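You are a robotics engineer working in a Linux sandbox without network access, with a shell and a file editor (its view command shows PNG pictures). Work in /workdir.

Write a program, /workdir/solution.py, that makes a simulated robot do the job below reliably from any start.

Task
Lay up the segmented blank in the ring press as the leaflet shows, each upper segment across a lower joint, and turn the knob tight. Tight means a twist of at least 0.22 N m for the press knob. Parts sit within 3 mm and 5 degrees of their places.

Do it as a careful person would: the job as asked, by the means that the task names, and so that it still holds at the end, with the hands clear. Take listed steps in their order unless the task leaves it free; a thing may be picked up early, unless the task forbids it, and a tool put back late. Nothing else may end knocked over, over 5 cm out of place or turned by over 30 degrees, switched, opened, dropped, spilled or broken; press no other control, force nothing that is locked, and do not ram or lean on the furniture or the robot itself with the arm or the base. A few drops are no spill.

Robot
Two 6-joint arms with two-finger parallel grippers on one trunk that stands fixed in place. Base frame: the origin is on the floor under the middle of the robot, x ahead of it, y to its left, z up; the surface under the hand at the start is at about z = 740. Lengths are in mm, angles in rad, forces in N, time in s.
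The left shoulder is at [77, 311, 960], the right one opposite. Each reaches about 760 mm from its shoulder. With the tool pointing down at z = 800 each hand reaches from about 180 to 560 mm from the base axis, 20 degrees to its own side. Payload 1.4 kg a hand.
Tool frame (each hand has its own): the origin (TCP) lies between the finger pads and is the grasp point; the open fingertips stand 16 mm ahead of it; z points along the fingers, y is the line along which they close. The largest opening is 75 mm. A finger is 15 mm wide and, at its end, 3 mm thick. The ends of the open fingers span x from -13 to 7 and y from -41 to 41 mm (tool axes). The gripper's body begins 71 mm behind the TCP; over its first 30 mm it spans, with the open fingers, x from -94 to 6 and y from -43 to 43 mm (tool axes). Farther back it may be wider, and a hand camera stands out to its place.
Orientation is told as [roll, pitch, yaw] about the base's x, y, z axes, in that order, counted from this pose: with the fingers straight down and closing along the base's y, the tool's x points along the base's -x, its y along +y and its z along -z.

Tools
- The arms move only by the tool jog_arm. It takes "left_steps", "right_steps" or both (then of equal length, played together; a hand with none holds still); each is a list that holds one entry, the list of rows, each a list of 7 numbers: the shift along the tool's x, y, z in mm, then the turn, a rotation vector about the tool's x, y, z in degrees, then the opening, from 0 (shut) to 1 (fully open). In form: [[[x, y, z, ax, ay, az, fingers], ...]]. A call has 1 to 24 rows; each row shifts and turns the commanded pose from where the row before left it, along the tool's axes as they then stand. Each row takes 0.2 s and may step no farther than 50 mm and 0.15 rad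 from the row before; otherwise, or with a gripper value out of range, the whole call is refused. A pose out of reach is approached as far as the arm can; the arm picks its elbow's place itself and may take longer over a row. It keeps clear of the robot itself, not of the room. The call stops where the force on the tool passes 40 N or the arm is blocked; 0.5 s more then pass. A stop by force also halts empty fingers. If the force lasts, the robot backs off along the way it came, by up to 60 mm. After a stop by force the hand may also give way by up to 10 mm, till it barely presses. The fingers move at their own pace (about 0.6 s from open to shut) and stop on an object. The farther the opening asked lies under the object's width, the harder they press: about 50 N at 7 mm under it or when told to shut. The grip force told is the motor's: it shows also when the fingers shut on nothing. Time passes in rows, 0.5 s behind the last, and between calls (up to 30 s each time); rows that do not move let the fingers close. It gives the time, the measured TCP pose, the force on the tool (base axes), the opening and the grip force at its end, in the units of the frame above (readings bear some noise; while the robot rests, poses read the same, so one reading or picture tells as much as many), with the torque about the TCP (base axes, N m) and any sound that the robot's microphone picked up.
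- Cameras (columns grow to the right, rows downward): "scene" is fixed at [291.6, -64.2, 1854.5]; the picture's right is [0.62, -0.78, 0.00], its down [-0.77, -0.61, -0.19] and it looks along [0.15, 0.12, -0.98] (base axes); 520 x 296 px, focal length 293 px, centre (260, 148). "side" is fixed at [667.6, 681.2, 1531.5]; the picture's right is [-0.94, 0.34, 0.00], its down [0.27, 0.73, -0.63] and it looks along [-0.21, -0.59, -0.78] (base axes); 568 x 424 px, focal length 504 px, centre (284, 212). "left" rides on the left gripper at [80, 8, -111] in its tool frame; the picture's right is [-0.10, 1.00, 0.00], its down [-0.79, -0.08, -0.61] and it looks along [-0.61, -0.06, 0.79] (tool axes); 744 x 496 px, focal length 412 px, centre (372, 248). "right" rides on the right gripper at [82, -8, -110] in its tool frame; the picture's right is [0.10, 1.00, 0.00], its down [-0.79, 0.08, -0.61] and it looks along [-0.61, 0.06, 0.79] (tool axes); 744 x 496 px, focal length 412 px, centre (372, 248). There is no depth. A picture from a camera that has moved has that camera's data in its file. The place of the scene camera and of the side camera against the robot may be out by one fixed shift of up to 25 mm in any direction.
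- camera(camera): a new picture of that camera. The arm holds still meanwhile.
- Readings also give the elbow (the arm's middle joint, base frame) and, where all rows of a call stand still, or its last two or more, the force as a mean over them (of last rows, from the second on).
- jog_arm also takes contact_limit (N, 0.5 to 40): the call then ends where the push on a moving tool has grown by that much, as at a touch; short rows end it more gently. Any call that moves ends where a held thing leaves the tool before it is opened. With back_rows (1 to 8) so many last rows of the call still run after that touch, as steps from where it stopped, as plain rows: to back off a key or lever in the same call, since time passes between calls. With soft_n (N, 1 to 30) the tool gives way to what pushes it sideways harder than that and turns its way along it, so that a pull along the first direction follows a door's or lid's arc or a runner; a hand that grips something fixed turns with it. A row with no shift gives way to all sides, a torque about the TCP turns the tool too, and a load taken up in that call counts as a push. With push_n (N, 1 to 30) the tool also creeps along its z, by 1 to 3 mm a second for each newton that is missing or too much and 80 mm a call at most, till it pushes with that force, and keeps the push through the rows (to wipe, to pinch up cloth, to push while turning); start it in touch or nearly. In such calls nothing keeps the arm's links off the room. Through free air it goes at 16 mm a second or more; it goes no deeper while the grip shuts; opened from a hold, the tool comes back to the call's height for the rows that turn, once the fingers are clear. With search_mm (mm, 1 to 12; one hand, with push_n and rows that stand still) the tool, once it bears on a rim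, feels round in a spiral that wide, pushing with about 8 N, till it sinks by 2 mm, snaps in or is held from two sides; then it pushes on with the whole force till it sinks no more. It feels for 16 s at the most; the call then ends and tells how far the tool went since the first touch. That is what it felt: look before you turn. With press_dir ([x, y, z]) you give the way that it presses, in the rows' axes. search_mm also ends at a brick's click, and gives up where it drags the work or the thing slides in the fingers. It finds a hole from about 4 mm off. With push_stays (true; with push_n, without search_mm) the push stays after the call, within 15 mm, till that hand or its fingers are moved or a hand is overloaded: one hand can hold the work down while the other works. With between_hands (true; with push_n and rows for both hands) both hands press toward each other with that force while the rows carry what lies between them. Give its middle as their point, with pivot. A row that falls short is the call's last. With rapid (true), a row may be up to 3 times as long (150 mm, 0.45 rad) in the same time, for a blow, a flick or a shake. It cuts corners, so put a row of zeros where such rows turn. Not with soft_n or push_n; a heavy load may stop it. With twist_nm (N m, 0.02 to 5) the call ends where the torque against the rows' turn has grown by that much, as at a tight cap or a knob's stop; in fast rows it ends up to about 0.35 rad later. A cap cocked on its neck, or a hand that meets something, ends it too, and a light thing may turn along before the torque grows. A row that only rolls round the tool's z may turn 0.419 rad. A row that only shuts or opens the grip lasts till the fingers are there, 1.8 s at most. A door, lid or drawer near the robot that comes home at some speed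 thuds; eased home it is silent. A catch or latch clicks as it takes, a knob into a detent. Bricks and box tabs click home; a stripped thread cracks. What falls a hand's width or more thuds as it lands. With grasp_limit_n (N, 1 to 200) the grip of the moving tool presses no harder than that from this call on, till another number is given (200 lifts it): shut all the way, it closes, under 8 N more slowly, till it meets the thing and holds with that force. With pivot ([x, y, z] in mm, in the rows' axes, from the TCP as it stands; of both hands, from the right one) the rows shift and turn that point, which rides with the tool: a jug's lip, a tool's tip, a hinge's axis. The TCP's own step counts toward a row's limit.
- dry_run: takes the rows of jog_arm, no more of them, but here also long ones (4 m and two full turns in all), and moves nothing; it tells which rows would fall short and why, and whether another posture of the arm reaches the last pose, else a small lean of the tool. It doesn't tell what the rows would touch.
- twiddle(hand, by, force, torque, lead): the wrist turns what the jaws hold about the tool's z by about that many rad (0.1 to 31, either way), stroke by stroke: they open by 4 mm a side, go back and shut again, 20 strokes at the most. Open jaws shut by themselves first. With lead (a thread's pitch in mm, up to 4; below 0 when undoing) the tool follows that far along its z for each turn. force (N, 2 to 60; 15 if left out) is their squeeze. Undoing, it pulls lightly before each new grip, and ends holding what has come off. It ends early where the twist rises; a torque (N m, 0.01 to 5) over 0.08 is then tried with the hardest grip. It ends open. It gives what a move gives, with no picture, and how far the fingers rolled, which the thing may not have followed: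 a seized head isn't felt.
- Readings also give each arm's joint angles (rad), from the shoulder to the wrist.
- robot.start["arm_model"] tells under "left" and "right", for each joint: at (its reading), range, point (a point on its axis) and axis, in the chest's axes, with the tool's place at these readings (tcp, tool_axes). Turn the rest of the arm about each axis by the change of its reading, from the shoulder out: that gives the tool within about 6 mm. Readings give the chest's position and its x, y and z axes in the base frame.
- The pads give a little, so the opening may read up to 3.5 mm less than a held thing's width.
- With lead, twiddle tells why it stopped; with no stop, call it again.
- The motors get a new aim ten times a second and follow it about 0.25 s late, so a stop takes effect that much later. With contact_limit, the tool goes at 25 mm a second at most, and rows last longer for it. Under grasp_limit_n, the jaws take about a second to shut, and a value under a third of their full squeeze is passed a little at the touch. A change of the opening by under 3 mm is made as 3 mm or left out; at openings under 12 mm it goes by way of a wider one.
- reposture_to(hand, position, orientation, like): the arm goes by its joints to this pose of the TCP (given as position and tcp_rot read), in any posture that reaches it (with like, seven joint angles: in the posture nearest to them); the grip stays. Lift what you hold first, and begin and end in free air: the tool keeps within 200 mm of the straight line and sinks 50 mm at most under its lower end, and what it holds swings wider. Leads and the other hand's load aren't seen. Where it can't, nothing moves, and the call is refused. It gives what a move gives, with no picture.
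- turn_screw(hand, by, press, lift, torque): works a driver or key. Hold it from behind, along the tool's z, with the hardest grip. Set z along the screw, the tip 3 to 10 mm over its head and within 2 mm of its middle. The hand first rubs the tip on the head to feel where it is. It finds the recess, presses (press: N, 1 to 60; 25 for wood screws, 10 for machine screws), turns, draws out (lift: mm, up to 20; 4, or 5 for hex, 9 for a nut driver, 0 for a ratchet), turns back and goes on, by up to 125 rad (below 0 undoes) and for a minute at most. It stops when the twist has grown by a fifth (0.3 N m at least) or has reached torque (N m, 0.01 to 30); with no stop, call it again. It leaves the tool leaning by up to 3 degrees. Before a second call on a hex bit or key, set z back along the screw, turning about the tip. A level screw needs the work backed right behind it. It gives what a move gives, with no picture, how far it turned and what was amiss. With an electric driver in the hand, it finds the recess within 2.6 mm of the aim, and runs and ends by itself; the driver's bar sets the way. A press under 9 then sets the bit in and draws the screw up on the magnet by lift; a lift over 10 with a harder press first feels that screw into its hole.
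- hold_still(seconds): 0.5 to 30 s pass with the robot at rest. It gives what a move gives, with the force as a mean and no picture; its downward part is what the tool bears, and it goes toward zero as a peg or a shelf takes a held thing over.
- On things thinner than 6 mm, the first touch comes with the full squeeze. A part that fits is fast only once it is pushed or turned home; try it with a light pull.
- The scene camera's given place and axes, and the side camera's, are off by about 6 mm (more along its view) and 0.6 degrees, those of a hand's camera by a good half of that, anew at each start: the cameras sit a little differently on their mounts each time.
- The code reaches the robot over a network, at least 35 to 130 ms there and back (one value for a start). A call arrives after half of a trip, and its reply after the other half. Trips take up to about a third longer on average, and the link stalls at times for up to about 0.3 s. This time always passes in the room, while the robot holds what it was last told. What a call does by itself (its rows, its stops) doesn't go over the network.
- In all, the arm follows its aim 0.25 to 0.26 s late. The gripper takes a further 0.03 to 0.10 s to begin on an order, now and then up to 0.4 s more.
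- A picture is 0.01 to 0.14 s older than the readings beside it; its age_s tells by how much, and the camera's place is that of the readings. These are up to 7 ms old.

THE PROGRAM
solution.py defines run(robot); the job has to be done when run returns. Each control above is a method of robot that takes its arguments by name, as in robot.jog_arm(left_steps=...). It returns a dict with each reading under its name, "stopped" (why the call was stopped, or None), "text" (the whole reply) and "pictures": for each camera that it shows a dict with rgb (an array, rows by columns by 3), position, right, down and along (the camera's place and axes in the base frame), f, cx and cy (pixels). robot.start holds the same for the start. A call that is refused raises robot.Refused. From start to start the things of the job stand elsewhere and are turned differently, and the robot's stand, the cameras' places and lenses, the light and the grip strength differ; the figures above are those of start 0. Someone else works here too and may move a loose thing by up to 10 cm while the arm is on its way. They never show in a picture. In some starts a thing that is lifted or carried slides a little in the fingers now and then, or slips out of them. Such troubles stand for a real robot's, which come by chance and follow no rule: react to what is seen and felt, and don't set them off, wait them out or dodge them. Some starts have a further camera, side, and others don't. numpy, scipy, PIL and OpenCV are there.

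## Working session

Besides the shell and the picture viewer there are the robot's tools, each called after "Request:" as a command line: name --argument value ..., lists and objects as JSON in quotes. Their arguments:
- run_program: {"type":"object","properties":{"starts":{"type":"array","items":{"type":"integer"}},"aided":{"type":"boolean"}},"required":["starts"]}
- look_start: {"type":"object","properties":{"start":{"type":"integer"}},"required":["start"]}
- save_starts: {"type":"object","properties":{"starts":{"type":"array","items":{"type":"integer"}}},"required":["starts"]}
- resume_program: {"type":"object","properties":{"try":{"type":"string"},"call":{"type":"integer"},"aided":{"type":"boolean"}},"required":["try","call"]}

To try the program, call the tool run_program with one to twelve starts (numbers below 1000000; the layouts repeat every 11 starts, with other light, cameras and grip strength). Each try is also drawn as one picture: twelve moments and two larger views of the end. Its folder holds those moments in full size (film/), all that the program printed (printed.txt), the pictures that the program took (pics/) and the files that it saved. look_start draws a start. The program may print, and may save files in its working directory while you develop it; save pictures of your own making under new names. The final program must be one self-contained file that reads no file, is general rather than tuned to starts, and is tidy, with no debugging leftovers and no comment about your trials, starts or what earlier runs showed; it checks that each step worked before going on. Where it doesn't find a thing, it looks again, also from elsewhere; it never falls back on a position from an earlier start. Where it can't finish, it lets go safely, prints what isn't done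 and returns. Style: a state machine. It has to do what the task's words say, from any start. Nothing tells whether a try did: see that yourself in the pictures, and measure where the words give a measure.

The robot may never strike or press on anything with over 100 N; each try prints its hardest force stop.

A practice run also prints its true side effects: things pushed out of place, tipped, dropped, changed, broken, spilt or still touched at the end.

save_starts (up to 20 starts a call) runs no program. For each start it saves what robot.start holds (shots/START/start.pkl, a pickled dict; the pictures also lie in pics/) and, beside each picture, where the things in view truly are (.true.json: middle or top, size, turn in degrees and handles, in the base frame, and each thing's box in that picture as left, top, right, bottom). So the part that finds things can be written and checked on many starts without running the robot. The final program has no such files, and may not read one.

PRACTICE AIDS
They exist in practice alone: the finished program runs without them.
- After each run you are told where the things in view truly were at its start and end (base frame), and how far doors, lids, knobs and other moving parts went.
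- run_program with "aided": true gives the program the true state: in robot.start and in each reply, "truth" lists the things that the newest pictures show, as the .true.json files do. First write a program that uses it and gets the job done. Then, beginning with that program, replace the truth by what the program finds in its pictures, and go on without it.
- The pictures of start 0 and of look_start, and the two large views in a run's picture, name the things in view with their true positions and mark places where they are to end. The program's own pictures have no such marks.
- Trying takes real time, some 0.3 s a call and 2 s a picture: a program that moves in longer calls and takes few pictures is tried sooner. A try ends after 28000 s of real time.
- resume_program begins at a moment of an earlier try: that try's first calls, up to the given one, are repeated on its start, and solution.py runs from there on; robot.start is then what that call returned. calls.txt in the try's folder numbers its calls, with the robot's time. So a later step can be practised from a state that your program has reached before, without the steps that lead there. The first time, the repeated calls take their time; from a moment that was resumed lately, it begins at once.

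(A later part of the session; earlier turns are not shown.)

```bash
cd /workdir && cat src/shapes.py; cat tmp/tol.py tmp/tol2.py tmp/tol3.py; head -30 tmp/end033.txt; ls runs | tail -30
```

```text
# --------------------------------------------------------------------------- the things of the job

TABLE_Z, MAT_Z = 740.0, 749.0
MAT_HALF, EDGE_DOUBT = np.array([152.0, 398.0]), 8.0
FLOOR, BED, RIM, ROD_TOP = 11.0, 11.7, 17.0, 94.0
RING_RADIUS, THICK, WIDE, LONG = 52.0, 22.0, 28.0, 54.25
PLATE_THICK, PLATE_TOP, PITCH = 9.0, 31.0, 1.25
MITRE = 22.5 * DEG


def octagon(apothem, z):
    return circle(apothem / math.cos(MITRE), 8, z, MITRE)


def press_shape():
    """Origin under the rod; x points at the middle of a side."""
    outer, trough, island = octagon(88.0, RIM), octagon(66.75, RIM), octagon(37.25, RIM)
    solids = [prism(outer, 0, FLOOR), prism(island, FLOOR - 1, RIM), prism(circle(4.0, 10, 0), FLOOR, ROD_TOP)]
    solids += [prism(np.r_[a, b], FLOOR - 1, RIM) for a, b in zip(loop(outer), loop(trough))]
    edges = [loop(outer), loop(trough), loop(island), loop(at_height(outer, 0)), loop(at_height(trough, FLOOR)),
             loop(at_height(island, FLOOR)), np.stack([outer, at_height(outer, 0)], 1), loop(circle(3.3, 8, ROD_TOP))]
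    return Shape(solids, edges, [(0, 0, 4.0, RIM + 2, ROD_TOP - 7)])


def segment_shape(bevels, bevel=0.8):
    """Origin in the middle; x runs along the ring and y outwards. Only close views show both edges of the bevels."""
    def face(inset, z):
        y = np.array([1, 1, -1, -1]) * (WIDE / 2 - inset)
        half = LONG / 2 - inset / math.cos(MITRE) + (y - WIDE / 2) * math.tan(MITRE)
        return np.c_[half * [1, -1, -1, 1], y, np.full(4, z)]

    sides = [face(0, THICK / 2 - bevel), face(0, bevel - THICK / 2)]
    flats = [face(bevel if bevels else 3.0, z) for z in (THICK / 2, -THICK / 2)]
    return Shape([Solid(np.concatenate(sides + flats))], [*map(loop, sides + flats * bevels), np.stack(sides, 1)])


def plate_shape(radius=66.0, thick=PLATE_THICK, hub=18.0, top=PLATE_TOP, bevel=1.0):
    """Origin in the middle of the underside."""
    disc = [circle(radius, 48, bevel), circle(radius, 48, thick - bevel), circle(radius - bevel, 48, thick)]
    boss = [circle(hub, 32, thick), circle(hub, 32, top - bevel), circle(hub - bevel, 32, top)]
    solids = [Solid(np.concatenate([at_height(disc[2], 0), *disc])[::2]), Solid(np.concatenate(boss)[::2])]
    return Shape(solids, [*map(loop, disc[:2] + boss + [circle(5.3, 16, top)])],
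                 [(0, 0, hub, thick + 1, top - 2), (0, 0, radius, 1.5, thick - 1.5)])


def knob_shape(mean=19.1, wave=2.0, low=8.9, top=21.7, boss=8.3, bevel=0.4):
    """Origin under the brass boss; x points at a lobe."""
    def star(inset, z):
        rim = circle(1.0, 60, 0)
        return at_height(rim * (mean - inset + wave * np.cos(np.arange(60) * math.pi / 5))[:, None], z)

    body = star(0.5, 0)
    bars = [prism(body[(np.r_[-3:4, 27:34] + 10 * k) % 60], low + 0.4, top - 0.4) for k in range(3)]
    lobes = [(x, y, 4.5, low + 1.5, top - 1.5) for x, y, _ in circle(mean + wave - 4.5, 6, 0)]
    return Shape(bars + [prism(circle(mean - wave - 0.5, 12, 0), low + 0.4, top - 0.4), prism(circle(boss, 16, 0), 0, low + 1)],
                 [loop(star(bevel, top - bevel)), loop(star(bevel, low + bevel)), loop(circle(boss, 16, 0))],
                 lobes + [(0, 0, boss, 0.5, low - 0.5)])


PRESS, PLATE, KNOB = press_shape(), plate_shape(), knob_shape()
SEGMENT, HELD_SEGMENT = segment_shape(False), segment_shape(True)
MAT = box(*(np.outer(MAT_HALF + EDGE_DOUBT / 2, (-1, 1))), (-30, -2))
FULL_PRESS = PRESS.solids + [prism(octagon(68.0, 0), FLOOR, BED + 2 * THICK)]


# --------------------------------------------------------------------------- the hand, in its tool frame

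def finger(side, sections):
    """A piece of a shut finger through sections (z, x of its back, thickness)."""
    return Solid([(x, side * y, z) for z, back, thick in sections for x in (back, 6.5) for y in (0, thick)])


FINGERS = {side: [finger(side, ((16, -6.5, 3), (-11, -30, 7.3))),
                  finger(side, ((-11, -30, 7.3), (-49, -66, 23), (-57, -88, 25), (-68, -88, 25)))] for side in (1, -1)}
PALM = [box((-94, 7), (-44, 44), (-105, -66)), box((-6, 7), (-40, 40), (-68, -56)),
        box((-80, -8), (-36, 36), (-215, -105))]
CAMERA = {side: [box((66, 101), (8 * side - 15, 8 * side + 15), (-136, -101)),
                 box((-8, 70), (8 * side - 5, 8 * side + 5), (-126, -114))] for side in (1, -1)}


def hand_bodies(T, width):
    """The parts of the hand that its camera sees."""
    return [(PALM[:2], T, 1.5)] + [(FINGERS[s], T @ shift((0, s * width / 2, 0)), 1.0) for s in (1, -1)]


def whole_hand(side, T, width):
    return hand_bodies(T, width) + [(PALM[2:] + CAMERA[side], T, 1.5)]


def finger_outline(width):
    """The edges of the open fingers that stand out against the room."""
    marks = np.array([(5.71, 0.27, 17.76), (-6.98, -0.47, 14.82), (-48.45, 1.98, -31.71),
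                      (6.55, 2.66, 15.92), (6.59, 7.37, -10.69), (6.86, 22.89, -48.5)]) + [0, width / 2, 0]
    ends = marks[[(0, 1), (1, 2), (3, 4), (4, 5), (0, 3)], :]
    ends = ends + (ends[:, ::-1] - ends) * 0.08
    return Shape([], [ends, ends * [1, -1, 1]])
import numpy as np,sys
def check(name,press,parts):
    """press (x,y,turn); parts: (kind,x,y,turn)"""
    out=[];px,py,pt=press;yaw=pt+90
    for k,x,y,t in parts:
        a=np.degrees(np.arctan2(y-py,x-px))-yaw;base={'w':0,'m':22.5,'p':67.5}[k];step=45 if k=='w' else 90
        s=base+np.round((a-base)/step)*step;u=np.radians(s+yaw);r=np.array([np.cos(u),np.sin(u)]);d=np.array([x-px,y-py])-52*r
        dt=(t-(s+yaw-90)+90)%180-90
        out.append((np.linalg.norm(d),k,s%360,d@r,d@[r[1],-r[0]],dt))
    w=[o for o in out if o[1]=='w'];u=sorted([o for o in out if o[1]!='w'],reverse=True)
    print(name,'lower max %.1f/%.1f'%(max(o[0] for o in w),max(abs(o[5]) for o in w)),'| upper yaw max %.1f mean %.1f out %.1f along %.1f |'%(max(abs(o[5]) for o in u),np.mean([o[5] for o in u]),np.mean([o[3] for o in u]),np.mean([o[4] for o in u])),*['%s%d %.1f(o%.1f a%.1f)'%(o[1],o[2],o[0],o[3],o[4]) for o in u[:3]])
def parse(txt):
    for line in txt.strip().split('\n'):
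        n,*r=line.split(';');P=[float(x) for x in r[0].split()];check(n,P,[(p.split()[0],*map(float,p.split()[1:])) for p in r[1:]])
if __name__=='__main__': parse(open(sys.argv[1]).read())
import numpy as np,sys,re
np.set_printoptions(precision=1,suppress=True,linewidth=200)
run=sys.argv[1];ang={9:22.5,10:112.5,11:202.5,12:292.5,13:67.5,14:157.5,15:247.5,16:337.5,**{i+1:45*i for i in range(8)}}
R=[]
for line in open(sys.argv[2]).read().strip().split('\n'):
    n,*r=line.split(';');px,py,pt=map(float,r[0].split());yaw=pt+90
    L=open(f'runs/{run}_start{n}/log.txt').read().split('\n');I={};lay={}
    for l in L:
        m=re.search(r'insp (\d+) \[([^\]]*)\]',l)
        if m: I[int(m[1])]=np.array(m[2].split(),float)
        m=re.search(r'LAID \w+ (\d+) \[([^\]]*)\]',l)
        if m: lay[int(m[1])]=np.array(m[2].split(),float)
    rows=[]
    for p in r[1:]:
        k,x,y,t=p.split();x,y,t=float(x),float(y),float(t);a=np.degrees(np.arctan2(y-py,x-px))-yaw;base={'w':0,'m':22.5,'p':67.5}[k];step=45 if k=='w' else 90
        s=(base+np.round((a-base)/step)*step)%360;i=[j for j in ang if ang[j]==s][0];u=np.radians(s+yaw);rad=np.array([np.cos(u),np.sin(u)]);al=np.array([rad[1],-rad[0]]);d=np.array([x-px,y-py])-52*rad
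        rows.append((i,rad,al,np.array([d@al,d@rad,(t-(s+yaw-90)+90)%180-90]),I[i][[0,1,5]]))
    def rigid(rows):
        A=np.concatenate([[[*al,1],[*rad,0]] for i,rad,al,t,v in rows]);b=np.concatenate([(t-v)[:2] for i,rad,al,t,v in rows]);x=np.linalg.lstsq(A,b,rcond=None)[0];return x,(b-A@x).reshape(-1,2)
    lo=[r for r in rows if r[0]<9];up=sorted([r for r in rows if r[0]>8],key=lambda r:ang[r[0]]);xl,rl=rigid(lo);xu,ru=rigid(up)
    arm=[l for l in L if 'STROKES' in l][-1].split()[3]
    print(n,arm,'lower',xl,'upper',xu,'dyaw %.1f'%np.mean([(r[3]-r[4])[2] for r in up]),'res sd',ru.std(0),'out mean %.1f'%ru[:,1].mean())
    print('    insp along',np.array([r[4][0] for r in up]),'out',np.array([r[4][1] for r in up]),'lay along',np.array([lay.get(r[0],[np.nan])[0] for r in up]))
    print('    true along',np.array([r[3][0] for r in up]),'out',np.array([r[3][1] for r in up]))
import numpy as np,sys,re
np.set_printoptions(precision=1,suppress=True,linewidth=200)
run=sys.argv[1];ang={9:22.5,10:112.5,11:202.5,12:292.5,13:67.5,14:157.5,15:247.5,16:337.5,**{i+1:45*i for i in range(8)}}
R=[]
for line in open(sys.argv[2]).read().strip().split('\n'):
    n,*r=line.split(';');px,py,pt=map(float,r[0].split());yaw=pt+90
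    L=open(f'runs/{run}_start{n}/log.txt').read().split('\n');I={};lay={}
    for l in L:
        m=re.search(r'insp (\d+) \[([^\]]*)\]',l)
        if m: I[int(m[1])]=np.array(m[2].split(),float)
        m=re.search(r'LAID \w+ (\d+) \[([^\]]*)\]',l)
        if m: lay[int(m[1])]=np.array(m[2].split(),float)
    rows=[]
    for p in r[1:]:
        k,x,y,t=p.split();x,y,t=float(x),float(y),float(t);a=np.degrees(np.arctan2(y-py,x-px))-yaw;base={'w':0,'m':22.5,'p':67.5}[k];step=45 if k=='w' else 90
        s=(base+np.round((a-base)/step)*step)%360;i=[j for j in ang if ang[j]==s][0];u=np.radians(s+yaw);rad=np.array([np.cos(u),np.sin(u)]);al=np.array([rad[1],-rad[0]]);d=np.array([x-px,y-py])-52*rad
        rows.append((i,rad,al,np.array([d@al,d@rad,(t-(s+yaw-90)+90)%180-90]),I[i][[0,1,5]]))
    def rigid(rows,j):
        A=np.concatenate([[[*r[2],1,0],[*r[1],0,1]] for r in rows]);b=np.concatenate([r[j][:2] for r in rows]);x=np.linalg.lstsq(A,b,rcond=None)[0];return x,(b-A@x).reshape(-1,2).std(0)
    lo=[r for r in rows if r[0]<9];up=[r for r in rows if r[0]>8]
    arm=[l for l in L if 'STROKES' in l][-1].split()[3][0]
    pl=[l for l in L if 'LAID plate' in l][-1].split('plate')[1][:12];kn=[l for l in L if ' STROKE [' in l]
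    print(n,arm,'LOW true',*rigid(lo,3),'insp',*rigid(lo,4),'| UP true',*rigid(up,3),'insp',*rigid(up,4),pl,kn[0].split('STROKE')[1][:14],kn[-1].split('STROKE')[1][:15])
35;488 102 -90;w 451 66 134;w 490 154 0;w 541 102 -90;w 526 138 -46;w 525 65 -136;w 453 140 44;w 487 50 179;m 508 53 -159;m 440 82 111;m 539 122 -68;m 470 150 22;p 511 150 -24;p 440 122 66;p 537 82 -114;p 468 53 156
36;495 109 -90;w 444 110 90;w 532 145 -45;w 458 72 135;w 495 57 179;w 532 72 -135;w 548 108 -90;w 496 161 0;w 459 146 45;m 514 59 -159;m 447 90 110;m 544 129 -68;m 477 158 22;p 544 87 -115;p 475 60 156;p 448 131 67
37;510 79 -90;w 562 79 -90;w 510 131 0;w 458 79 90;w 474 116 45;w 547 42 -135;w 472 42 135;w 547 115 -44;w 509 27 179;m 490 126 20;m 461 58 113;m 560 97 -68;m 529 29 -161;p 559 57 -112;p 532 126 -24;p 461 98 65
38;518 -51 -91;w 555 -14 -46;w 517 -103 179;w 466 -50 89;w 554 -88 -136;w 570 -51 -91;w 519 1 0;w 482 -13 45;w 481 -87 134;m 538 -99 -159;m 497 -2 21;m 567 -32 -69;m 469 -71 113;p 539 -4 -23;p 498 -99 157;p 469 -31 67
39;500 53 -92;w 502 105 -2;w 538 88 -47;w 465 91 43;w 448 55 88;w 498 0 178;w 552 50 -92;w 535 14 -137;w 462 17 133;m 549 70 -72;m 450 36 110;m 482 103 21;m 518 3 -161;p 522 101 -27;p 547 30 -116;p 476 5 155
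40;503 -52 -92;w 501 -104 178;w 465 -87 133;w 541 -17 -47;w 468 -13 43;w 555 -54 -92;w 505 0 -2;w 539 -90 -137;m 520 -101 -158;m 553 -34 -71;m 484 -2 20;m 452 -69 109;p 551 -74 -116;p 480 -99 154;p 525 -5 -26;p 455 -30 64
42;490 51 -110;w 538 72 -65;w 509 99 -20;w 442 69 70;w 540 33 -110;w 470 98 25;w 444 28 115;w 513 3 -155;m 492 -2 -178;m 543 52 -88;m 487 103 2;m 437 49 91;p 529 14 -133;p 527 88 -43;p 454 12 135;p 450 87 46
43;502 72 -88;w 466 34 137;w 501 125 2;w 503 20 -178;w 538 110 -43;w 464 108 47;w 540 37 -133;m 548 95 -65;m 453 51 115;m 524 25 -155;m 479 121 26;p 520 123 -21;p 452 92 70;p 552 55 -111;p 483 24 160
44;490 21 -88;w 491 -32 -178;w 438 18 -88;w 488 72 2;w 451 55 47;w 527 -15 -133;w 525 58 -43;w 541 22 -88;m 468 68 24;m 538 41 -66;m 442 -1 114;m 511 -29 -159;p 508 69 -20;p 538 0 -114;p 470 -29 159;p 440 40 69
45;492 -41 -92;w 530 -5 -47;w 454 -75 133;w 440 -38 88;w 457 -3 43;w 544 -42 -93;w 490 -93 178;w 528 -78 -137;m 512 -89 -162;m 442 -59 109;m 474 10 20;m 541 -20 -69;p 540 -60 -114;p 513 9 -24;p 469 -88 155;p 443 -19 65
022_start33
022_start34
023_start28
024_start28
025_start28
026_start28
027_start28
028_start28
029_start28
030_start28
031_start31
032_start31
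033_start35
033_start36
033_start37
033_start38
033_start39
033_start40
033_start41
033_start42
033_start43
033_start44
033_start45
033_start52
034_start41
035_start41
036_start41
037_start41
038_start41
039_start41
```

```bash
cd /workdir && python3 tmp/tol3.py 033 tmp/end033.txt; python3 tmp/tol.py tmp/end033.txt; grep -E "STEADY|STROKE|TWIST|again|KNOB|TIGHT" runs/033_start35/log.txt | cut -c1-170 | tail -42
```

```text
35 l LOW true [0.7 0.3 1.1 0. ] [0.4 0.3] insp [-0.1  0.   0.   0.3] [0.9 0.3] | UP true [ 1.1 -0.3  0.7  0.7] [0.6 0.7] insp [-0.1 -0.1 -0.4  0.8] [0.7 0.5]  [ 0.3 -0.9   [  1.    0.3   [   1.4    0.1
36 l LOW true [ 0.5 -0.1  0.6 -0. ] [0.3 0.4] insp [-0.1  0.1  0.1  0.3] [0.6 0.2] | UP true [ 0.8 -0.1  1.3  0.7] [0.8 0.3] insp [0.2 0.4 0.2 0.7] [0.8 0.5]  [ 0.3  0.6   [  0.4   1.    [  0.4   1.6  
37 l LOW true [-0.1 -0.1  0.4  0.1] [0.4 0.4] insp [-0.1  0.4 -0.   0.3] [0.8 0.5] | UP true [ 0.2 -1.5  0.7  0.9] [0.6 0.5] insp [-0.2 -0.3 -0.5  0.6] [0.6 0.4]  [ 0.3 -0.1   [  0.8   0.2   [   1.3    0.1
38 r LOW true [ 0.   0.4 -0.2 -0. ] [0.3 0.2] insp [-0.6  0.5  0.3  0.1] [0.9 0.6] | UP true [-0.1 -0.2 -0.6  0.4] [0.7 0.6] insp [ 0.2 -0.5  0.3  0.7] [0.6 0.6]  [-0.2 -0.1   [ -0.1  -1.1   [   0.2    0.4
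39 l LOW true [-0.  -0.5  0.4  0.2] [0.3 0.2] insp [-0.1  0.7  0.1  0.2] [0.7 0.4] | UP true [-0.5 -0.   1.1  0.9] [0.5 0.4] insp [-0.3  0.8  0.3  0.8] [0.7 0.4]  [-0.4 -0.3   [  0.8  -0.2   [   0.9   -0.4
40 r LOW true [0.1 0.2 0.3 0. ] [0.3 0.3] insp [ 0.3 -0.2 -0.2  0.1] [0.9 0.3] | UP true [-0.5  0.2  0.7  0.7] [0.5 0.6] insp [-0.3  0.1  0.2  0.9] [0.7 0.5]  [ 0.1  0.5   [  0.1  -0.7   [  -0.     1.8
42 l LOW true [ 1.1 -0.5  0.2  0. ] [0.4 0.3] insp [0.3 0.4 0.2 0. ] [0.6 0.3] | UP true [-0.1 -0.6  0.5  1. ] [0.7 0.5] insp [-0.3  0.4 -0.3  0.8] [0.9 0.2]  [ 0.5 -0.3   [ 0.9  1.   5  [   0.7    0.8
43 l LOW true [-0.   0.3  0.4  0.3] [0.4 0.3] insp [0.3 0.2 0.  0.2] [0.8 0.4] | UP true [-0.6  1.3 -0.3  0.9] [0.3 0.7] insp [-0.6  0.4 -0.4  0.6] [0.6 0.4]  [-0.2 -0.3   [  0.6   0.6   [   0.1    0.1
44 l LOW true [-0.6 -1.  -0.  -0.2] [0.3 0.3] insp [0.3 0.5 0.3 0.1] [0.6 0.4] | UP true [-0.6 -1.1  0.9  0.7] [0.5 0.5] insp [-0.7  0.3  0.5  1. ] [0.6 0.5]  [-0.1  0.5   [ 0.7  0.7  4  [  0.3   1.1  
45 r LOW true [ 0.1  0.7  0.1 -0.1] [0.4 0.4] insp [0.  0.4 0.3 0.2] [0.7 0.3] | UP true [-0.2  1.5 -0.7  1. ] [0.9 0.4] insp [ 0.   0.2 -1.   1. ] [0.7 0.5]  [-0.3 -0.7   [  0.3   0.1   [   0.4    0.3
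35 lower max 2.2/1.0 | upper yaw max 1.5 mean -1.2 out 0.7 along 0.7 | p67 3.1(o1.1 a2.9) m22 3.0(o2.8 a1.0) m112 1.9(o-0.8 a1.7)
36 lower max 1.4/1.0 | upper yaw max 2.5 mean -1.4 out 0.7 along 1.2 | p157 2.3(o-0.2 a2.3) p337 2.3(o1.7 a1.6) m292 2.2(o1.5 a1.6)
37 lower max 1.3/1.0 | upper yaw max 3.5 mean -1.4 out 0.7 along 0.8 | m22 2.7(o1.1 a2.5) p67 2.3(o-0.2 a2.3) p337 2.3(o1.7 a1.6)
38 lower max 1.0/1.0 | upper yaw max 1.5 mean 0.2 out 0.4 along -0.6 | m112 2.0(o1.3 a-1.6) p157 1.5(o0.9 a-1.2) m202 1.1(o0.9 a-0.6)
39 lower max 1.2/0.0 | upper yaw max 2.5 mean -1.2 out 0.8 along 1.1 | p247 2.5(o1.6 a1.9) m202 1.8(o0.8 a1.6) p337 1.5(o0.3 a1.4)
40 lower max 1.1/0.0 | upper yaw max 1.5 mean -1.0 out 0.7 along 0.7 | m202 2.6(o1.7 a1.9) m112 1.5(o1.5 a-0.3) p247 1.5(o0.3 a1.4)
42 lower max 2.0/0.0 | upper yaw max 2.5 mean -1.0 out 1.0 along 0.5 | p67 2.3(o0.3 a2.3) p337 2.0(o1.8 a0.9) p157 1.9(o1.8 a-0.5)
43 lower max 1.3/0.0 | upper yaw max 1.5 mean 0.4 out 0.9 along -0.3 | p67 2.3(o2.1 a-1.0) m112 2.2(o2.1 a-0.6) p157 2.2(o1.8 a1.2)
44 lower max 1.8/0.0 | upper yaw max 3.5 mean -1.1 out 0.7 along 0.9 | p337 2.9(o0.3 a2.9) m292 2.7(o2.2 a1.6) p247 2.2(o1.8 a1.2)
45 lower max 1.5/1.0 | upper yaw max 2.5 mean -0.5 out 1.0 along -0.7 | m22 2.8(o1.3 a-2.5) p67 2.7(o2.2 a-1.6) p337 2.7(o-0.4 a-2.6)
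[665 1123s] state look_again
[727 1225s] KNOB [ 1.5  1.3 -0.9  0.3 -0.8  1. ]
[728 1229s] KNOB [  1.2  -0.6  -3.3   0.3  -0.8 -59.2]
[729 1232s] KNOB rise [-1.1 -0.3  1.5]
[731 1235s] STROKES left 20 35 120
[739 1257s] STEADY [-3.2 -0.7 -7.9] [3.2, 0.7, 7.9]
[748 1272s] STROKE [  1.    0.3   4.6   0.4  -0.2 -24.6] 0 180 [-0.6 -0.  -0.9] [490.  102.3] 9.00
[754 1285s] STROKE [   1.2    0.2    4.3    0.4    0.3 -142.8] 2 303 [-0.9 -0.6  0.3] [488.8 100.1] 8.70
[759 1296s] STROKE [ 1.5  0.2  3.8  0.1 -0.5 99. ] 4 427 [-0.6 -1.1 -0.6] [488.5 100.6] 8.70
[764 1307s] STROKE [  1.6   0.1   3.4   0.4  -0.2 -24.8] 0 547 [-0.1 -0.9  1.6] [488.7 100.2] 8.80
[769 1318s] STROKE [   1.7    0.1    3.     0.4    0.3 -142.6] 2 670 [-0.7 -0.6 -0.7] [488.6 100.5] 8.60
[774 1329s] STROKE [ 1.6 -0.1  2.6  0.1 -0.5 96. ] 1 791 [ 0.2 -0.7  0.3] [488.7 100.8] 8.80
[779 1340s] STROKE [  1.7  -0.    2.1   0.4  -0.2 -21.6] 3 914 [-0.4 -1.6  0.1] [488.3 100.6] 8.70
[784 1351s] STROKE [   1.8   -0.1    1.7    0.4    0.3 -144.9] 0 1034 [-1.1 -0.4  0.4] [488.3 100.4] 8.50
[789 1363s] STROKE [ 1.7 -0.1  1.3  0.1 -0.5 98.3] 3 1157 [ 0.8 -1.1 -0.2] [488.1 100.5] 9.30
[794 1374s] STROKE [  1.9  -0.1   0.8   0.4  -0.2 -24.7] 0 1278 [-1.5 -0.6 -1. ] [488.3 100.5] 8.40
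[799 1385s] STROKE [   1.8   -0.1    0.5    0.4    0.3 -142.3] 3 1401 [-0.5 -2.  -1. ] [488.1 100.5] 8.60
[804 1396s] STROKE [ 1.9 -0.  -0.   0.1 -0.5 97.3] 2 1523 [-1.1 -0.7 -1.2] [488.2 100.6] 8.70
[809 1407s] STROKE [  1.9  -0.   -0.5   0.4  -0.2 -23.1] 2 1645 [-0.1 -1.2 -0.8] [488.3 100.9] 8.50
[815 1423s] STROKE [   1.8   -0.1   -0.8    0.4    0.3 -142.6] 2 1768 [-1.6 -0.4 -0.7] [488.2 100.8] 9.10
[820 1436s] STROKE [ 1.9 -0.2 -1.2  0.1 -0.5 94.8] 0 1888 [-3.  -0.6 -1.9] [488.  100.7] 8.70
[826 1454s] STROKE [  1.7  -0.2  -1.3   0.4  -0.2 -23.3] 2 2010 [-2.5 -0.5 -0.3] [488.4 100.4] 8.80
[830 1461s] TWIST the left arm stopped: stopped in row 3 (left hand): the torque grew by the amount asked; the commanded pose is now the measured one [  5.   0. -18.]
[831 1464s] TWIST the left arm stopped: stopped in row 7 (left hand): the torque grew by the amount asked; the commanded pose is now the measured one [15.  1.  4.]
[831 1464s] again 3.93 36.20
[832 1466s] STROKE [   1.4    0.1   -1.3    0.4    0.3 -142.9] 2 2016 [ 1.5  0.5 -0.6] [488.6 100.2] -0.10
[834 1472s] TIGHT 2016.11
```

```bash
cd /workdir && cat src/choose.py; cat tmp/res.py
```

```text
# --------------------------------------------------------------------------- choosing how to do a step

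def best_checked(scores, check, most=400):
    """The index of the best score, and that score, once each is multiplied by its costly check."""
    best = (None, 0.0)
    for i in np.argsort(-scores, axis=None)[:most]:
        if scores.flat[i] <= best[1]:
            break
        index = np.unravel_index(i, scores.shape)
        best = max(best, (index, scores.flat[i] * check(*index)), key=lambda entry: entry[1])
    return best


class Transfer:
    """A thing to be taken by an arm with one of its grasps, and either its seat or its stance on the table."""

    def __init__(self, thing, arm=None, grasp=None, seat=None, T=None):
        self.thing, self.arm, self.grasp, self.seat, self.T = thing, arm, grasp, seat, T
        self.grasps, self.in_stance = thing.grasps, thing.in_stance


class Planner:
    """Finds arms, grasps and places that are within reach and clear of everything."""
    LEAST = 0.22

    def __init__(self, scene):
        self.scene, self.arms = scene, scene.arms
        self.random = np.random.default_rng(0)

    def whim(self, thing, shape):
        """Factors for scores that bring other ways to the fore once a thing has given trouble."""
        return 1 - min(0.15 * thing.failures, 0.6) * self.random.random(shape)

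    def press_room(self, arm, press, layers=4):
        """The room around the press and its lowest layers, were it to stand at that pose."""
        scene = self.scene
        around = [(PRESS.solids, press, 0)] + [(t.shape.solids, press @ t.seat.T, 0) for t in scene.laid if t.seat.layer < layers]
        return Room(scene, arm, [scene.press, *(t for t in scene.things if norm(t.p - press[:3, 3]) < 125 or t.seat)], around)

    def seat_ratings(self, arm, seat, press):
        """For each grasp, how well the arm lays a part with it, the press standing at that pose."""
        room, grasps = self.press_room(arm, press), seat.kind.grasps
        if seat.kind.shape is not SEGMENT:
            rating = np.minimum(room.rate(press @ seat.T, grasps), room.reach(press @ seat.near(up=seat.travel) @ grasps.T))
            return np.tile(rating.reshape(-1, len(TILTS)).max(0), len(rating) // len(TILTS))
        tools = press @ np.array([seat.near(out=out, up=3) for out in (9 if seat.layer else 6, 0)])[:, None] @ grasps.T
        rating = np.minimum(room.rate(press @ seat.near(up=3), grasps), room.reach(tools[0]))
        rating[(grasps.width != WIDE) & bool(seat.layer)] = 0.0
        for g in np.flatnonzero(rating):
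            rating[g] = min(rating[g], *(room.space(T, grasps.width[g]) for T in tools[:1 + seat.layer, g]))
        return rating

    def ways_to_lay(self, seats, press):
        """The ratings by arm, seat and grasp; for the upper ring, which needs a fine hand, only the better ones count."""
        ratings = np.array([[self.seat_ratings(arm, seat, press) for seat in seats] for arm in self.arms])
        return ratings * (ratings >= 0.72 * ratings.max((0, 2), keepdims=True)) if seats[0].layer == 1 else ratings

    def direct(self, things, seats):
        """The easiest transfer of one of the things straight to one of the seats, or None."""
        grasps = seats[0].kind.grasps
        puts = self.ways_to_lay(seats, self.scene.press.T)
        picks = np.array([[Room(self.scene, arm).rate(t.stance, grasps) for t in things] for arm in self.arms])
        both = np.minimum(puts[:, None], picks[:, :, None])
        merits = np.array([grasps.merit * self.whim(t, len(grasps.T)) / (1 + t.failures) for t in things])
        scores = np.where(both > self.LEAST, both * merits[:, None], 0.0)
        a, t, s, g = np.unravel_index(scores.argmax(), scores.shape)
        return Transfer(things[t], self.arms[a], g, seat=seats[s]) if scores.any() else None

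    def best_turn(self, arm, seat):
        """The turn (degrees) of a round part about the rod with which the arm that holds it works best."""
        turns = np.arange(0, 360, 5)
        room, press = Room(self.scene, arm), self.scene.press.T
        tools = np.array([press @ turned(seat.near(up=up), turns) @ inv(arm.in_hand) for up in (0, seat.travel + LIFT)])
        scores = arm.ease(arm.kin.inverse(tools)).min(0) - 0.1 * np.abs(arm.kin.inverse(tools[0])[:, 4]) / DEG
        index, _ = best_checked(np.nan_to_num(scores), lambda n: room.space(tools[0, n], arm.width + SPARE))
        if index is None:
            raise Trouble(f"the {seat.kind.name} is held in a way that does not reach the rod")
        return turns[index]

    def swing(self, arm, G, highest):
        """The range of turns (degrees, clockwise) for a stroke at the knob with the tool at G in its frame, and its ease."""
        seat, turns = LEAFLET[-1][0], np.arange(0, 360, 5)
        tools = np.array([self.scene.press.T @ turned(seat.near(up=up), turns) @ G for up in (0, highest)])
        ease = arm.ease(arm.kin.inverse(tools)).min(0)
        ease[self.press_room(arm, self.scene.press.T, 3).clearance(tools[0], KNOB_OPENING) < 2] = 0.0
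        for length in (120, 90, 60, 40):
            worst = np.min([np.roll(ease, k) for k in range(length // 5 + 1)], 0)
            if worst.max() > 10:
                return turns[worst.argmax()], length, worst.max()
        return 0, 0, 0.0

    def knob_stroke(self):
        """The arm, the tool's pose in the knob's frame, and the start and length of the best stroke."""
        strokes = [(arm, G, *self.swing(arm, G, LIFT)) for arm in self.arms for G in KNOB_GRASPS.T[:len(TILTS)]]
        return max(strokes, key=lambda s: s[3] + min(s[4], 22) - tilt_of(s[1]) / DEG / 4)[:4]

    def prop(self, arm, G, start, length):
        """A pose in which the other hand's shut fingers rest on the plate, clear of the arm's strokes; or None."""
        scene, helper, plate = self.scene, self.scene.other(arm), self.scene.the(TOP_PLATE)
        knob = scene.press.T @ LEAFLET[-1][0].T
        strokes = [body for turn in np.linspace(start + 12, start - length, 6) for up in (0, LIFT)
                   for body in whole_hand(arm.side, lifted(turned(knob, turn), up) @ G, KNOB_OPENING)]
        room = Room(scene, helper, [plate], strokes)
        line = math.degrees(math.atan2(*(scene.press.p - helper.kin.base)[1::-1]))
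        hands = np.array([tool_pose((0, 0, 0), line - helper.side * turn, tilt, spin) for turn in (0, 20, 40)
                          for tilt in (35, 45, 55) for spin in (0, -45, 45, -90, 90)])
        tips = apply(hands, [(x, y, 16.5) for x in (-6.5, 6.5) for y in (-3, 3)])
        lowest = tips[np.arange(len(hands)), tips[..., 2].argmin(1)]
        tools = (shift(plate.p + circle(54, 18, PLATE_THICK)[:, None] - lowest) @ hands).reshape(-1, 4, 4)
        index, _ = best_checked(room.reach(tools), lambda n: np.clip(
            room.clearance(np.array([lifted(tools[n], up) for up in (14, 50)]), 0.0).min() / 18, 0, 1), 800)
        return index and tools[index[0]]

    def free_spots(self, thing, press):
        """Flat places with room for the thing and for fingers around it."""
        scene, radius = self.scene, thing.shape.radius
        spots = np.mgrid[300:650:22, -350:351:28, 0:1].reshape(3, -1).T + [0, scene.home[1, 3], 0]
        free = scene.on_mat(spots, radius + 6)
        if thing.kind.material != "pale":
            free |= ~scene.on_mat(spots, -radius - 14)
        keep_off = [(T[:3, 3], 125) for T in (scene.press.T, press)]
        for centre, room in keep_off + [(t.p, t.shape.radius + 12) for t in scene.loose if t is not thing]:
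            free &= norm((spots - centre)[:, :2]) > radius + room
        return spots[free] + np.outer(scene.ground(spots[free]), UP)

    @staticmethod
    def put_manner(transfer, way):
        """The stance in which a thing is put on the ground, level or rolled either way, and its pose once it is let go."""
        def grounded(T, own):
            return lifted(T, -apply(T @ own, transfer.thing.shape.corners)[:, 2].min())

        rest = pose(about(0, way * 90 * DEG)) @ transfer.in_stance
        rest = rest @ pose(about(1, math.pi * (rest[2, 2] < -0.8)))
        return grounded(pose(about(0, way * 57 * DEG)), transfer.in_stance), grounded(rest, np.eye(4))

    def staging(self, thing, seats, press, begun=None):
        """A transfer of the thing to a free spot from where it gets to one of the seats, or None.

        With a transfer that is begun, its arm and grasp are kept.
        """
        scene, transfer = self.scene, begun or Transfer(thing)
        grasps, flat = transfer.grasps, thing.kind.grasps
        places = pose(about(2, np.arange(0, 360, 15) * DEG)[:, None], self.free_spots(thing, press)).reshape(-1, 4, 4)
        manners = [self.put_manner(transfer, way) for way in ((0,) if grasps is flat else (0, 1, -1))]
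        poses, rests = (np.concatenate([places @ manner[i] for manner in manners]) for i in (0, 1))
        rooms = [Room(scene, arm, [thing], [(FULL_PRESS, press, 0)]) for arm in self.arms]
        firsts, onward = [], []
        for room in rooms:
            if begun is None:
                picks = Room(scene, room.arm).rate(thing.stance, grasps) * grasps.merit * self.whim(thing, len(grasps.T))
                firsts += [(room, g, picks[g]) for g in np.argsort(-picks)[:4] if picks[g] > 0.08]
            elif begun.arm is room.arm:
                firsts += [(room, begun.grasp, 1.0)]
        if not firsts or not len(poses):
            return None
        for room, puts in zip(rooms, self.ways_to_lay(seats, press).max(1) * flat.merit):
            onward += [(room, g, np.minimum(room.reach(rests @ flat.T[g]), puts[g])) for g in np.argsort(-puts)[:10]]
        onward_ratings = np.array([step[2] for step in onward]) * (rests[:, 2, 2] > 0.8)
        nearness = 1 - norm(poses[:, :3, 3] - thing.p) / 2500 - norm(poses[:, :3, 3] - press[:3, 3]) / 2500
        scores = np.array([room.reach(poses @ grasps.T[g]) * rating for room, g, rating in firsts]) * nearness
        scores *= (0.03 + 0.1 * (rests[:, 2, 2] > 0.8) + onward_ratings.max(0)) * self.whim(thing, len(poses))

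        def check(i, n):
            room, g, _ = firsts[i]
            space = room.space(poses[n] @ grasps.T[g], grasps.width[g] + (SPARE if poses[n, 2, 2] > 0.8 else TIPPING_SPARE - 2))
            room, g, ratings = onward[onward_ratings[:, n].argmax()]
            return min(space, room.space(rests[n] @ flat.T[g], flat.opening[g])) if ratings[n] and space else space

        index, _ = best_checked(scores, check)
        if index is None:
            return None
        room, transfer.grasp, _ = firsts[index[0]]
        transfer.arm, transfer.seat, transfer.T = room.arm, None, poses[index[1]]
        return transfer

    def handiness(self, thing, pull=(0, 0, 0)):
        """How well the thing, shifted by the pull, could be taken once the press is full."""
        grasps, best = thing.grasps, 0.0
        tools = shift(pull) @ thing.stance @ grasps.T
        for arm in self.arms:
            room = Room(self.scene, arm, [thing], [(FULL_PRESS, self.scene.press.T, 0)])
            best = max(best, best_checked(room.reach(tools), lambda g: room.space(tools[g], grasps.opening[g]))[1])
        return best

    def press_ease(self, poses):
        """For each pose of the press, how easily (degrees from the joints' limits) the hardest open seat is reached."""
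        scene, grasps = self.scene, SEGMENT_GRASPS
        worst = np.full(len(poses), 30.0)
        for seat in scene.open_seats(sum(LEAFLET[:5], [])):
            best = np.full(len(poses), -30.0)
            for arm in self.arms:
                room = Room(scene, arm, scene.things)
                tools = seat.near(out=4, up=3) @ grasps.T
                usable = (grasps.width == WIDE) | (seat is LEAFLET[0][0])
                usable[usable] = [room.space(scene.press.T @ tools[g], grasps.opening[g]) > 0.6 for g in np.flatnonzero(usable)]
                eases = [arm.ease(arm.kin.inverse(lifted(poses[:, None] @ tools[usable], up))) for up in (0, LIFT)]
                best = np.maximum(best, np.minimum(*eases).max(1, initial=-30.0))
            worst = np.minimum(worst, best)
        return worst

    def working_pose(self):
        """Where the press should stand: with every seat in easy reach, and not far from where it is."""
        scene = self.scene
        steps = np.concatenate([circle(length, 24, 0) for length in (30, 45, 60, 72, 85, 100, 130, 170)])
        turns = np.array([0, -7, 7, -14, 14])
        poses = pose(about(2, yaw_of(scene.given) + turns * DEG)[:, None], scene.press.p + steps).reshape(-1, 4, 4)
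        effort = np.repeat(np.abs(turns), len(steps)) / 3.5 + np.tile(norm(steps), len(turns)) / 12
        fit = scene.on_mat(poses[:, :3, 3], 62)
        poses, effort = poses[fit], effort[fit]
        ease = np.minimum(*(self.press_ease(turned(poses, turn)) for turn in (-3, 3)))
        return poses[(np.minimum(ease, 22) - effort - [0.7 * len(self.blockers(T)) for T in poses]).argmax()]

    def blockers(self, goal):
        """The loose things in the way of the press to the goal."""
        path = np.linspace(self.scene.press.p[:2], goal[:2, 3], 5)
        gaps = [norm(apply(t.T, t.shape.corners)[:, None, :2] - path).min(0) for t in self.scene.loose]
        return [t for t, gap in zip(self.scene.loose, gaps) if gap.min() < min(106, gap[0] - 1)]

    def rod_grasp(self, goal):
        """The transfer with which the press is best drawn to the goal, or None."""
        scene, grasps = self.scene, ROD_GRASPS
        rooms = [Room(scene, arm) for arm in self.arms]
        ahead = [Room(scene, arm, [scene.press, *scene.laid]) for arm in self.arms]
        scores = np.array([np.minimum(room.reach(scene.press.T @ grasps.T), room.reach(goal @ grasps.T)) for room in rooms])
        index, _ = best_checked(scores * grasps.merit * self.whim(scene.press, scores.shape), lambda a, g: min(
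            rooms[a].space(scene.press.T @ grasps.T[g], 30.0), ahead[a].space(goal @ grasps.T[g], 30.0)))
        return index and Transfer(scene.press, self.arms[index[0]], index[1], T=goal)

    def pulls(self, thing):
        """Shifts that would make the thing handier, with their gains."""
        scene = self.scene
        pulls = np.concatenate([circle(length, 16, 0) for length in (30, 50, 75)])
        now, then = (np.min([norm((p - arm.kin.base)[..., :2]) for arm in self.arms], 0) for p in (thing.p, thing.p + pulls))
        gains = np.array([self.handiness(thing, pull) for pull in pulls]) + 0.4 * np.clip((now - then) / 75, 0, 1) + 0.02
        gains *= np.where(thing.upright & (scene.on_mat(thing.p + pulls, 12) != scene.on_mat(thing.p)), 0.4, 1.0)
        room, outline = Room(scene, self.arms[0], [thing]), at_height(apply(thing.T, thing.shape.dots), MAT_Z + 8)
        for i, pull in enumerate(pulls):
            gaps = room.gaps(outline + np.linspace(0.2 * pull, 1.1 * pull, 6)[:, None])
            gains[i] *= np.clip(gaps.min() / 5, 0.05, 1) * (1 - norm(pull) / 300) * scene.on_table(thing.p + 1.3 * pull)
        return pulls, gains * self.whim(thing, len(gains))

    def rake(self, thing):
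        """An arm, a pose of its shut fingers behind the thing's top and their stroke from there; or None.

        Only steep fingers draw a thing up on to the mat.
        """
        scene, dots = self.scene, apply(thing.T, thing.shape.dots)
        top = dots[dots[:, 2] > dots[:, 2].max() - 12]
        level, middle = top[:, 2].max(), apply(thing.T, thing.shape.middle * UP)
        manners = np.array(list(itertools.product((0, -20, 20, -40, 40), (0, 20, 35, 45, 52, 58, 63),
                                                  (0, -45, 45, -70, 70, -90, 90, -105, 105))))
        steep, backs = manners[:, 1] + np.abs(manners[:, 2]) / 7 < 50, np.array([4, 9, 15, 22])
        pulls, gains = self.pulls(thing)
        best = (0.0,)
        for arm in self.arms:
            line = math.degrees(math.atan2(*(middle - arm.kin.base)[1::-1]))
            hands = np.array([tool_pose((0, 0, 0), line + turn, tilt, spin) for turn, tilt, spin in manners])
            lowest = apply(hands, [(x, y, 16) for x in (-6.5, 6.5) for y in (-3, 3)])[..., 2].min(1)
            touch = apply(hands, [(0, 0, 16)])[:, 0]
            touch -= hands[:, :3, 2] * np.maximum((touch[:, 2] - lowest - 7 * thing.upright) / hands[:, 2, 2], 0)[:, None]
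            hands = shift(np.c_[middle[:2] - touch[:, :2], level - 11 - lowest]) @ hands
            with_it, without = Room(scene, arm), Room(scene, arm, [thing])
            for pull, gain in sorted(zip(pulls, gains), key=lambda entry: -entry[1]):
                if gain < max(best[0], 0.01):
                    break
                way = unit(pull)
                behind = ((middle - top) @ way).max()
                starts = shift(-np.outer(behind + 3 + backs, way))[:, None] @ hands
                ends = shift(pull - (behind + 5) * way) @ hands
                scores = np.minimum(with_it.reach(starts), without.reach(ends)) * (1 - manners[:, 1] / 250) * gain
                scores *= (1 - backs[:, None] / 100) * self.whim(thing, scores.shape)
                if scene.off_mat(middle) > 0 and scene.off_mat(middle + pull) < min(scene.off_mat(middle) - 8, 14):
                    scores *= steep
                index, score = best_checked(np.where(scores > best[0], scores, 0.0), lambda b, n: min(
                    with_it.space(starts[b, n], 0.0, 4.0), without.space(ends[n], 0.0, 4.0),
                    without.space((starts[b, n] + ends[n]) / 2, 0.0, 4.0)), 250)
                if score > best[0]:
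                    best = (score, arm, starts[index], (ends[index[1]] - starts[index])[:3, 3])
        return best[1:] or None
RESUME='/workdir/runs/035_start41/state229.pkl'
def run(robot):
    W = begin(robot, RESUME); J = job_of(W); S = W.scene; arm = S.arms[1]
    def far(): return max([t for t in S.things if t.kind is PADAUK], key=lambda t: t.p[0])
    def hand(tip, tilt, spin):
        T = tool_pose((0, 0, 0), math.degrees(math.atan2(*(tip - arm.kin.base)[1::-1])), tilt, spin)
        return shift(tip - apply(T, (0, 0, 16))) @ T
    t = far()
    W.rake(t, arm, hand(t.p + (-3, 36, 6), 58, -80), np.array([0, -95, 0.0])); W.look_over(t.p, 30); t = far(); print('after side', t.p, t.T[:3, 2])
    W.rake(t, arm, hand(t.p + (24, 0, 6), 56, -85), np.array([-40, 0, 0.0])); W.look_over(t.p, 30); t = far(); print('after drag', t.p, t.T[:3, 2])
    if t.upright: return
    for tilt in (42, 43, 44, 45, 46, 47, 48):
        T = hand(t.p + (11 + 8, 0, 4), tilt, -85)
        if arm.ease(arm.kin.inverse(T)) > 3: break
    print('tilt', tilt, arm.kin.inverse(T) / DEG)
    W.travel(arm, lifted(T, 26), 0.0); S.look(arm)
    arm.line(T, 7); S.look(arm); print(0, apply(arm.T, (0, 0, 16)))
    for d in range(6, 50, 7):
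        arm.line(shift((-d, 0, 0)) @ T, 4); S.look(arm)
        print(d, apply(arm.T, (0, 0, 16)))
    arm.line(lifted(arm.T, 25)); S.look(arm)
```

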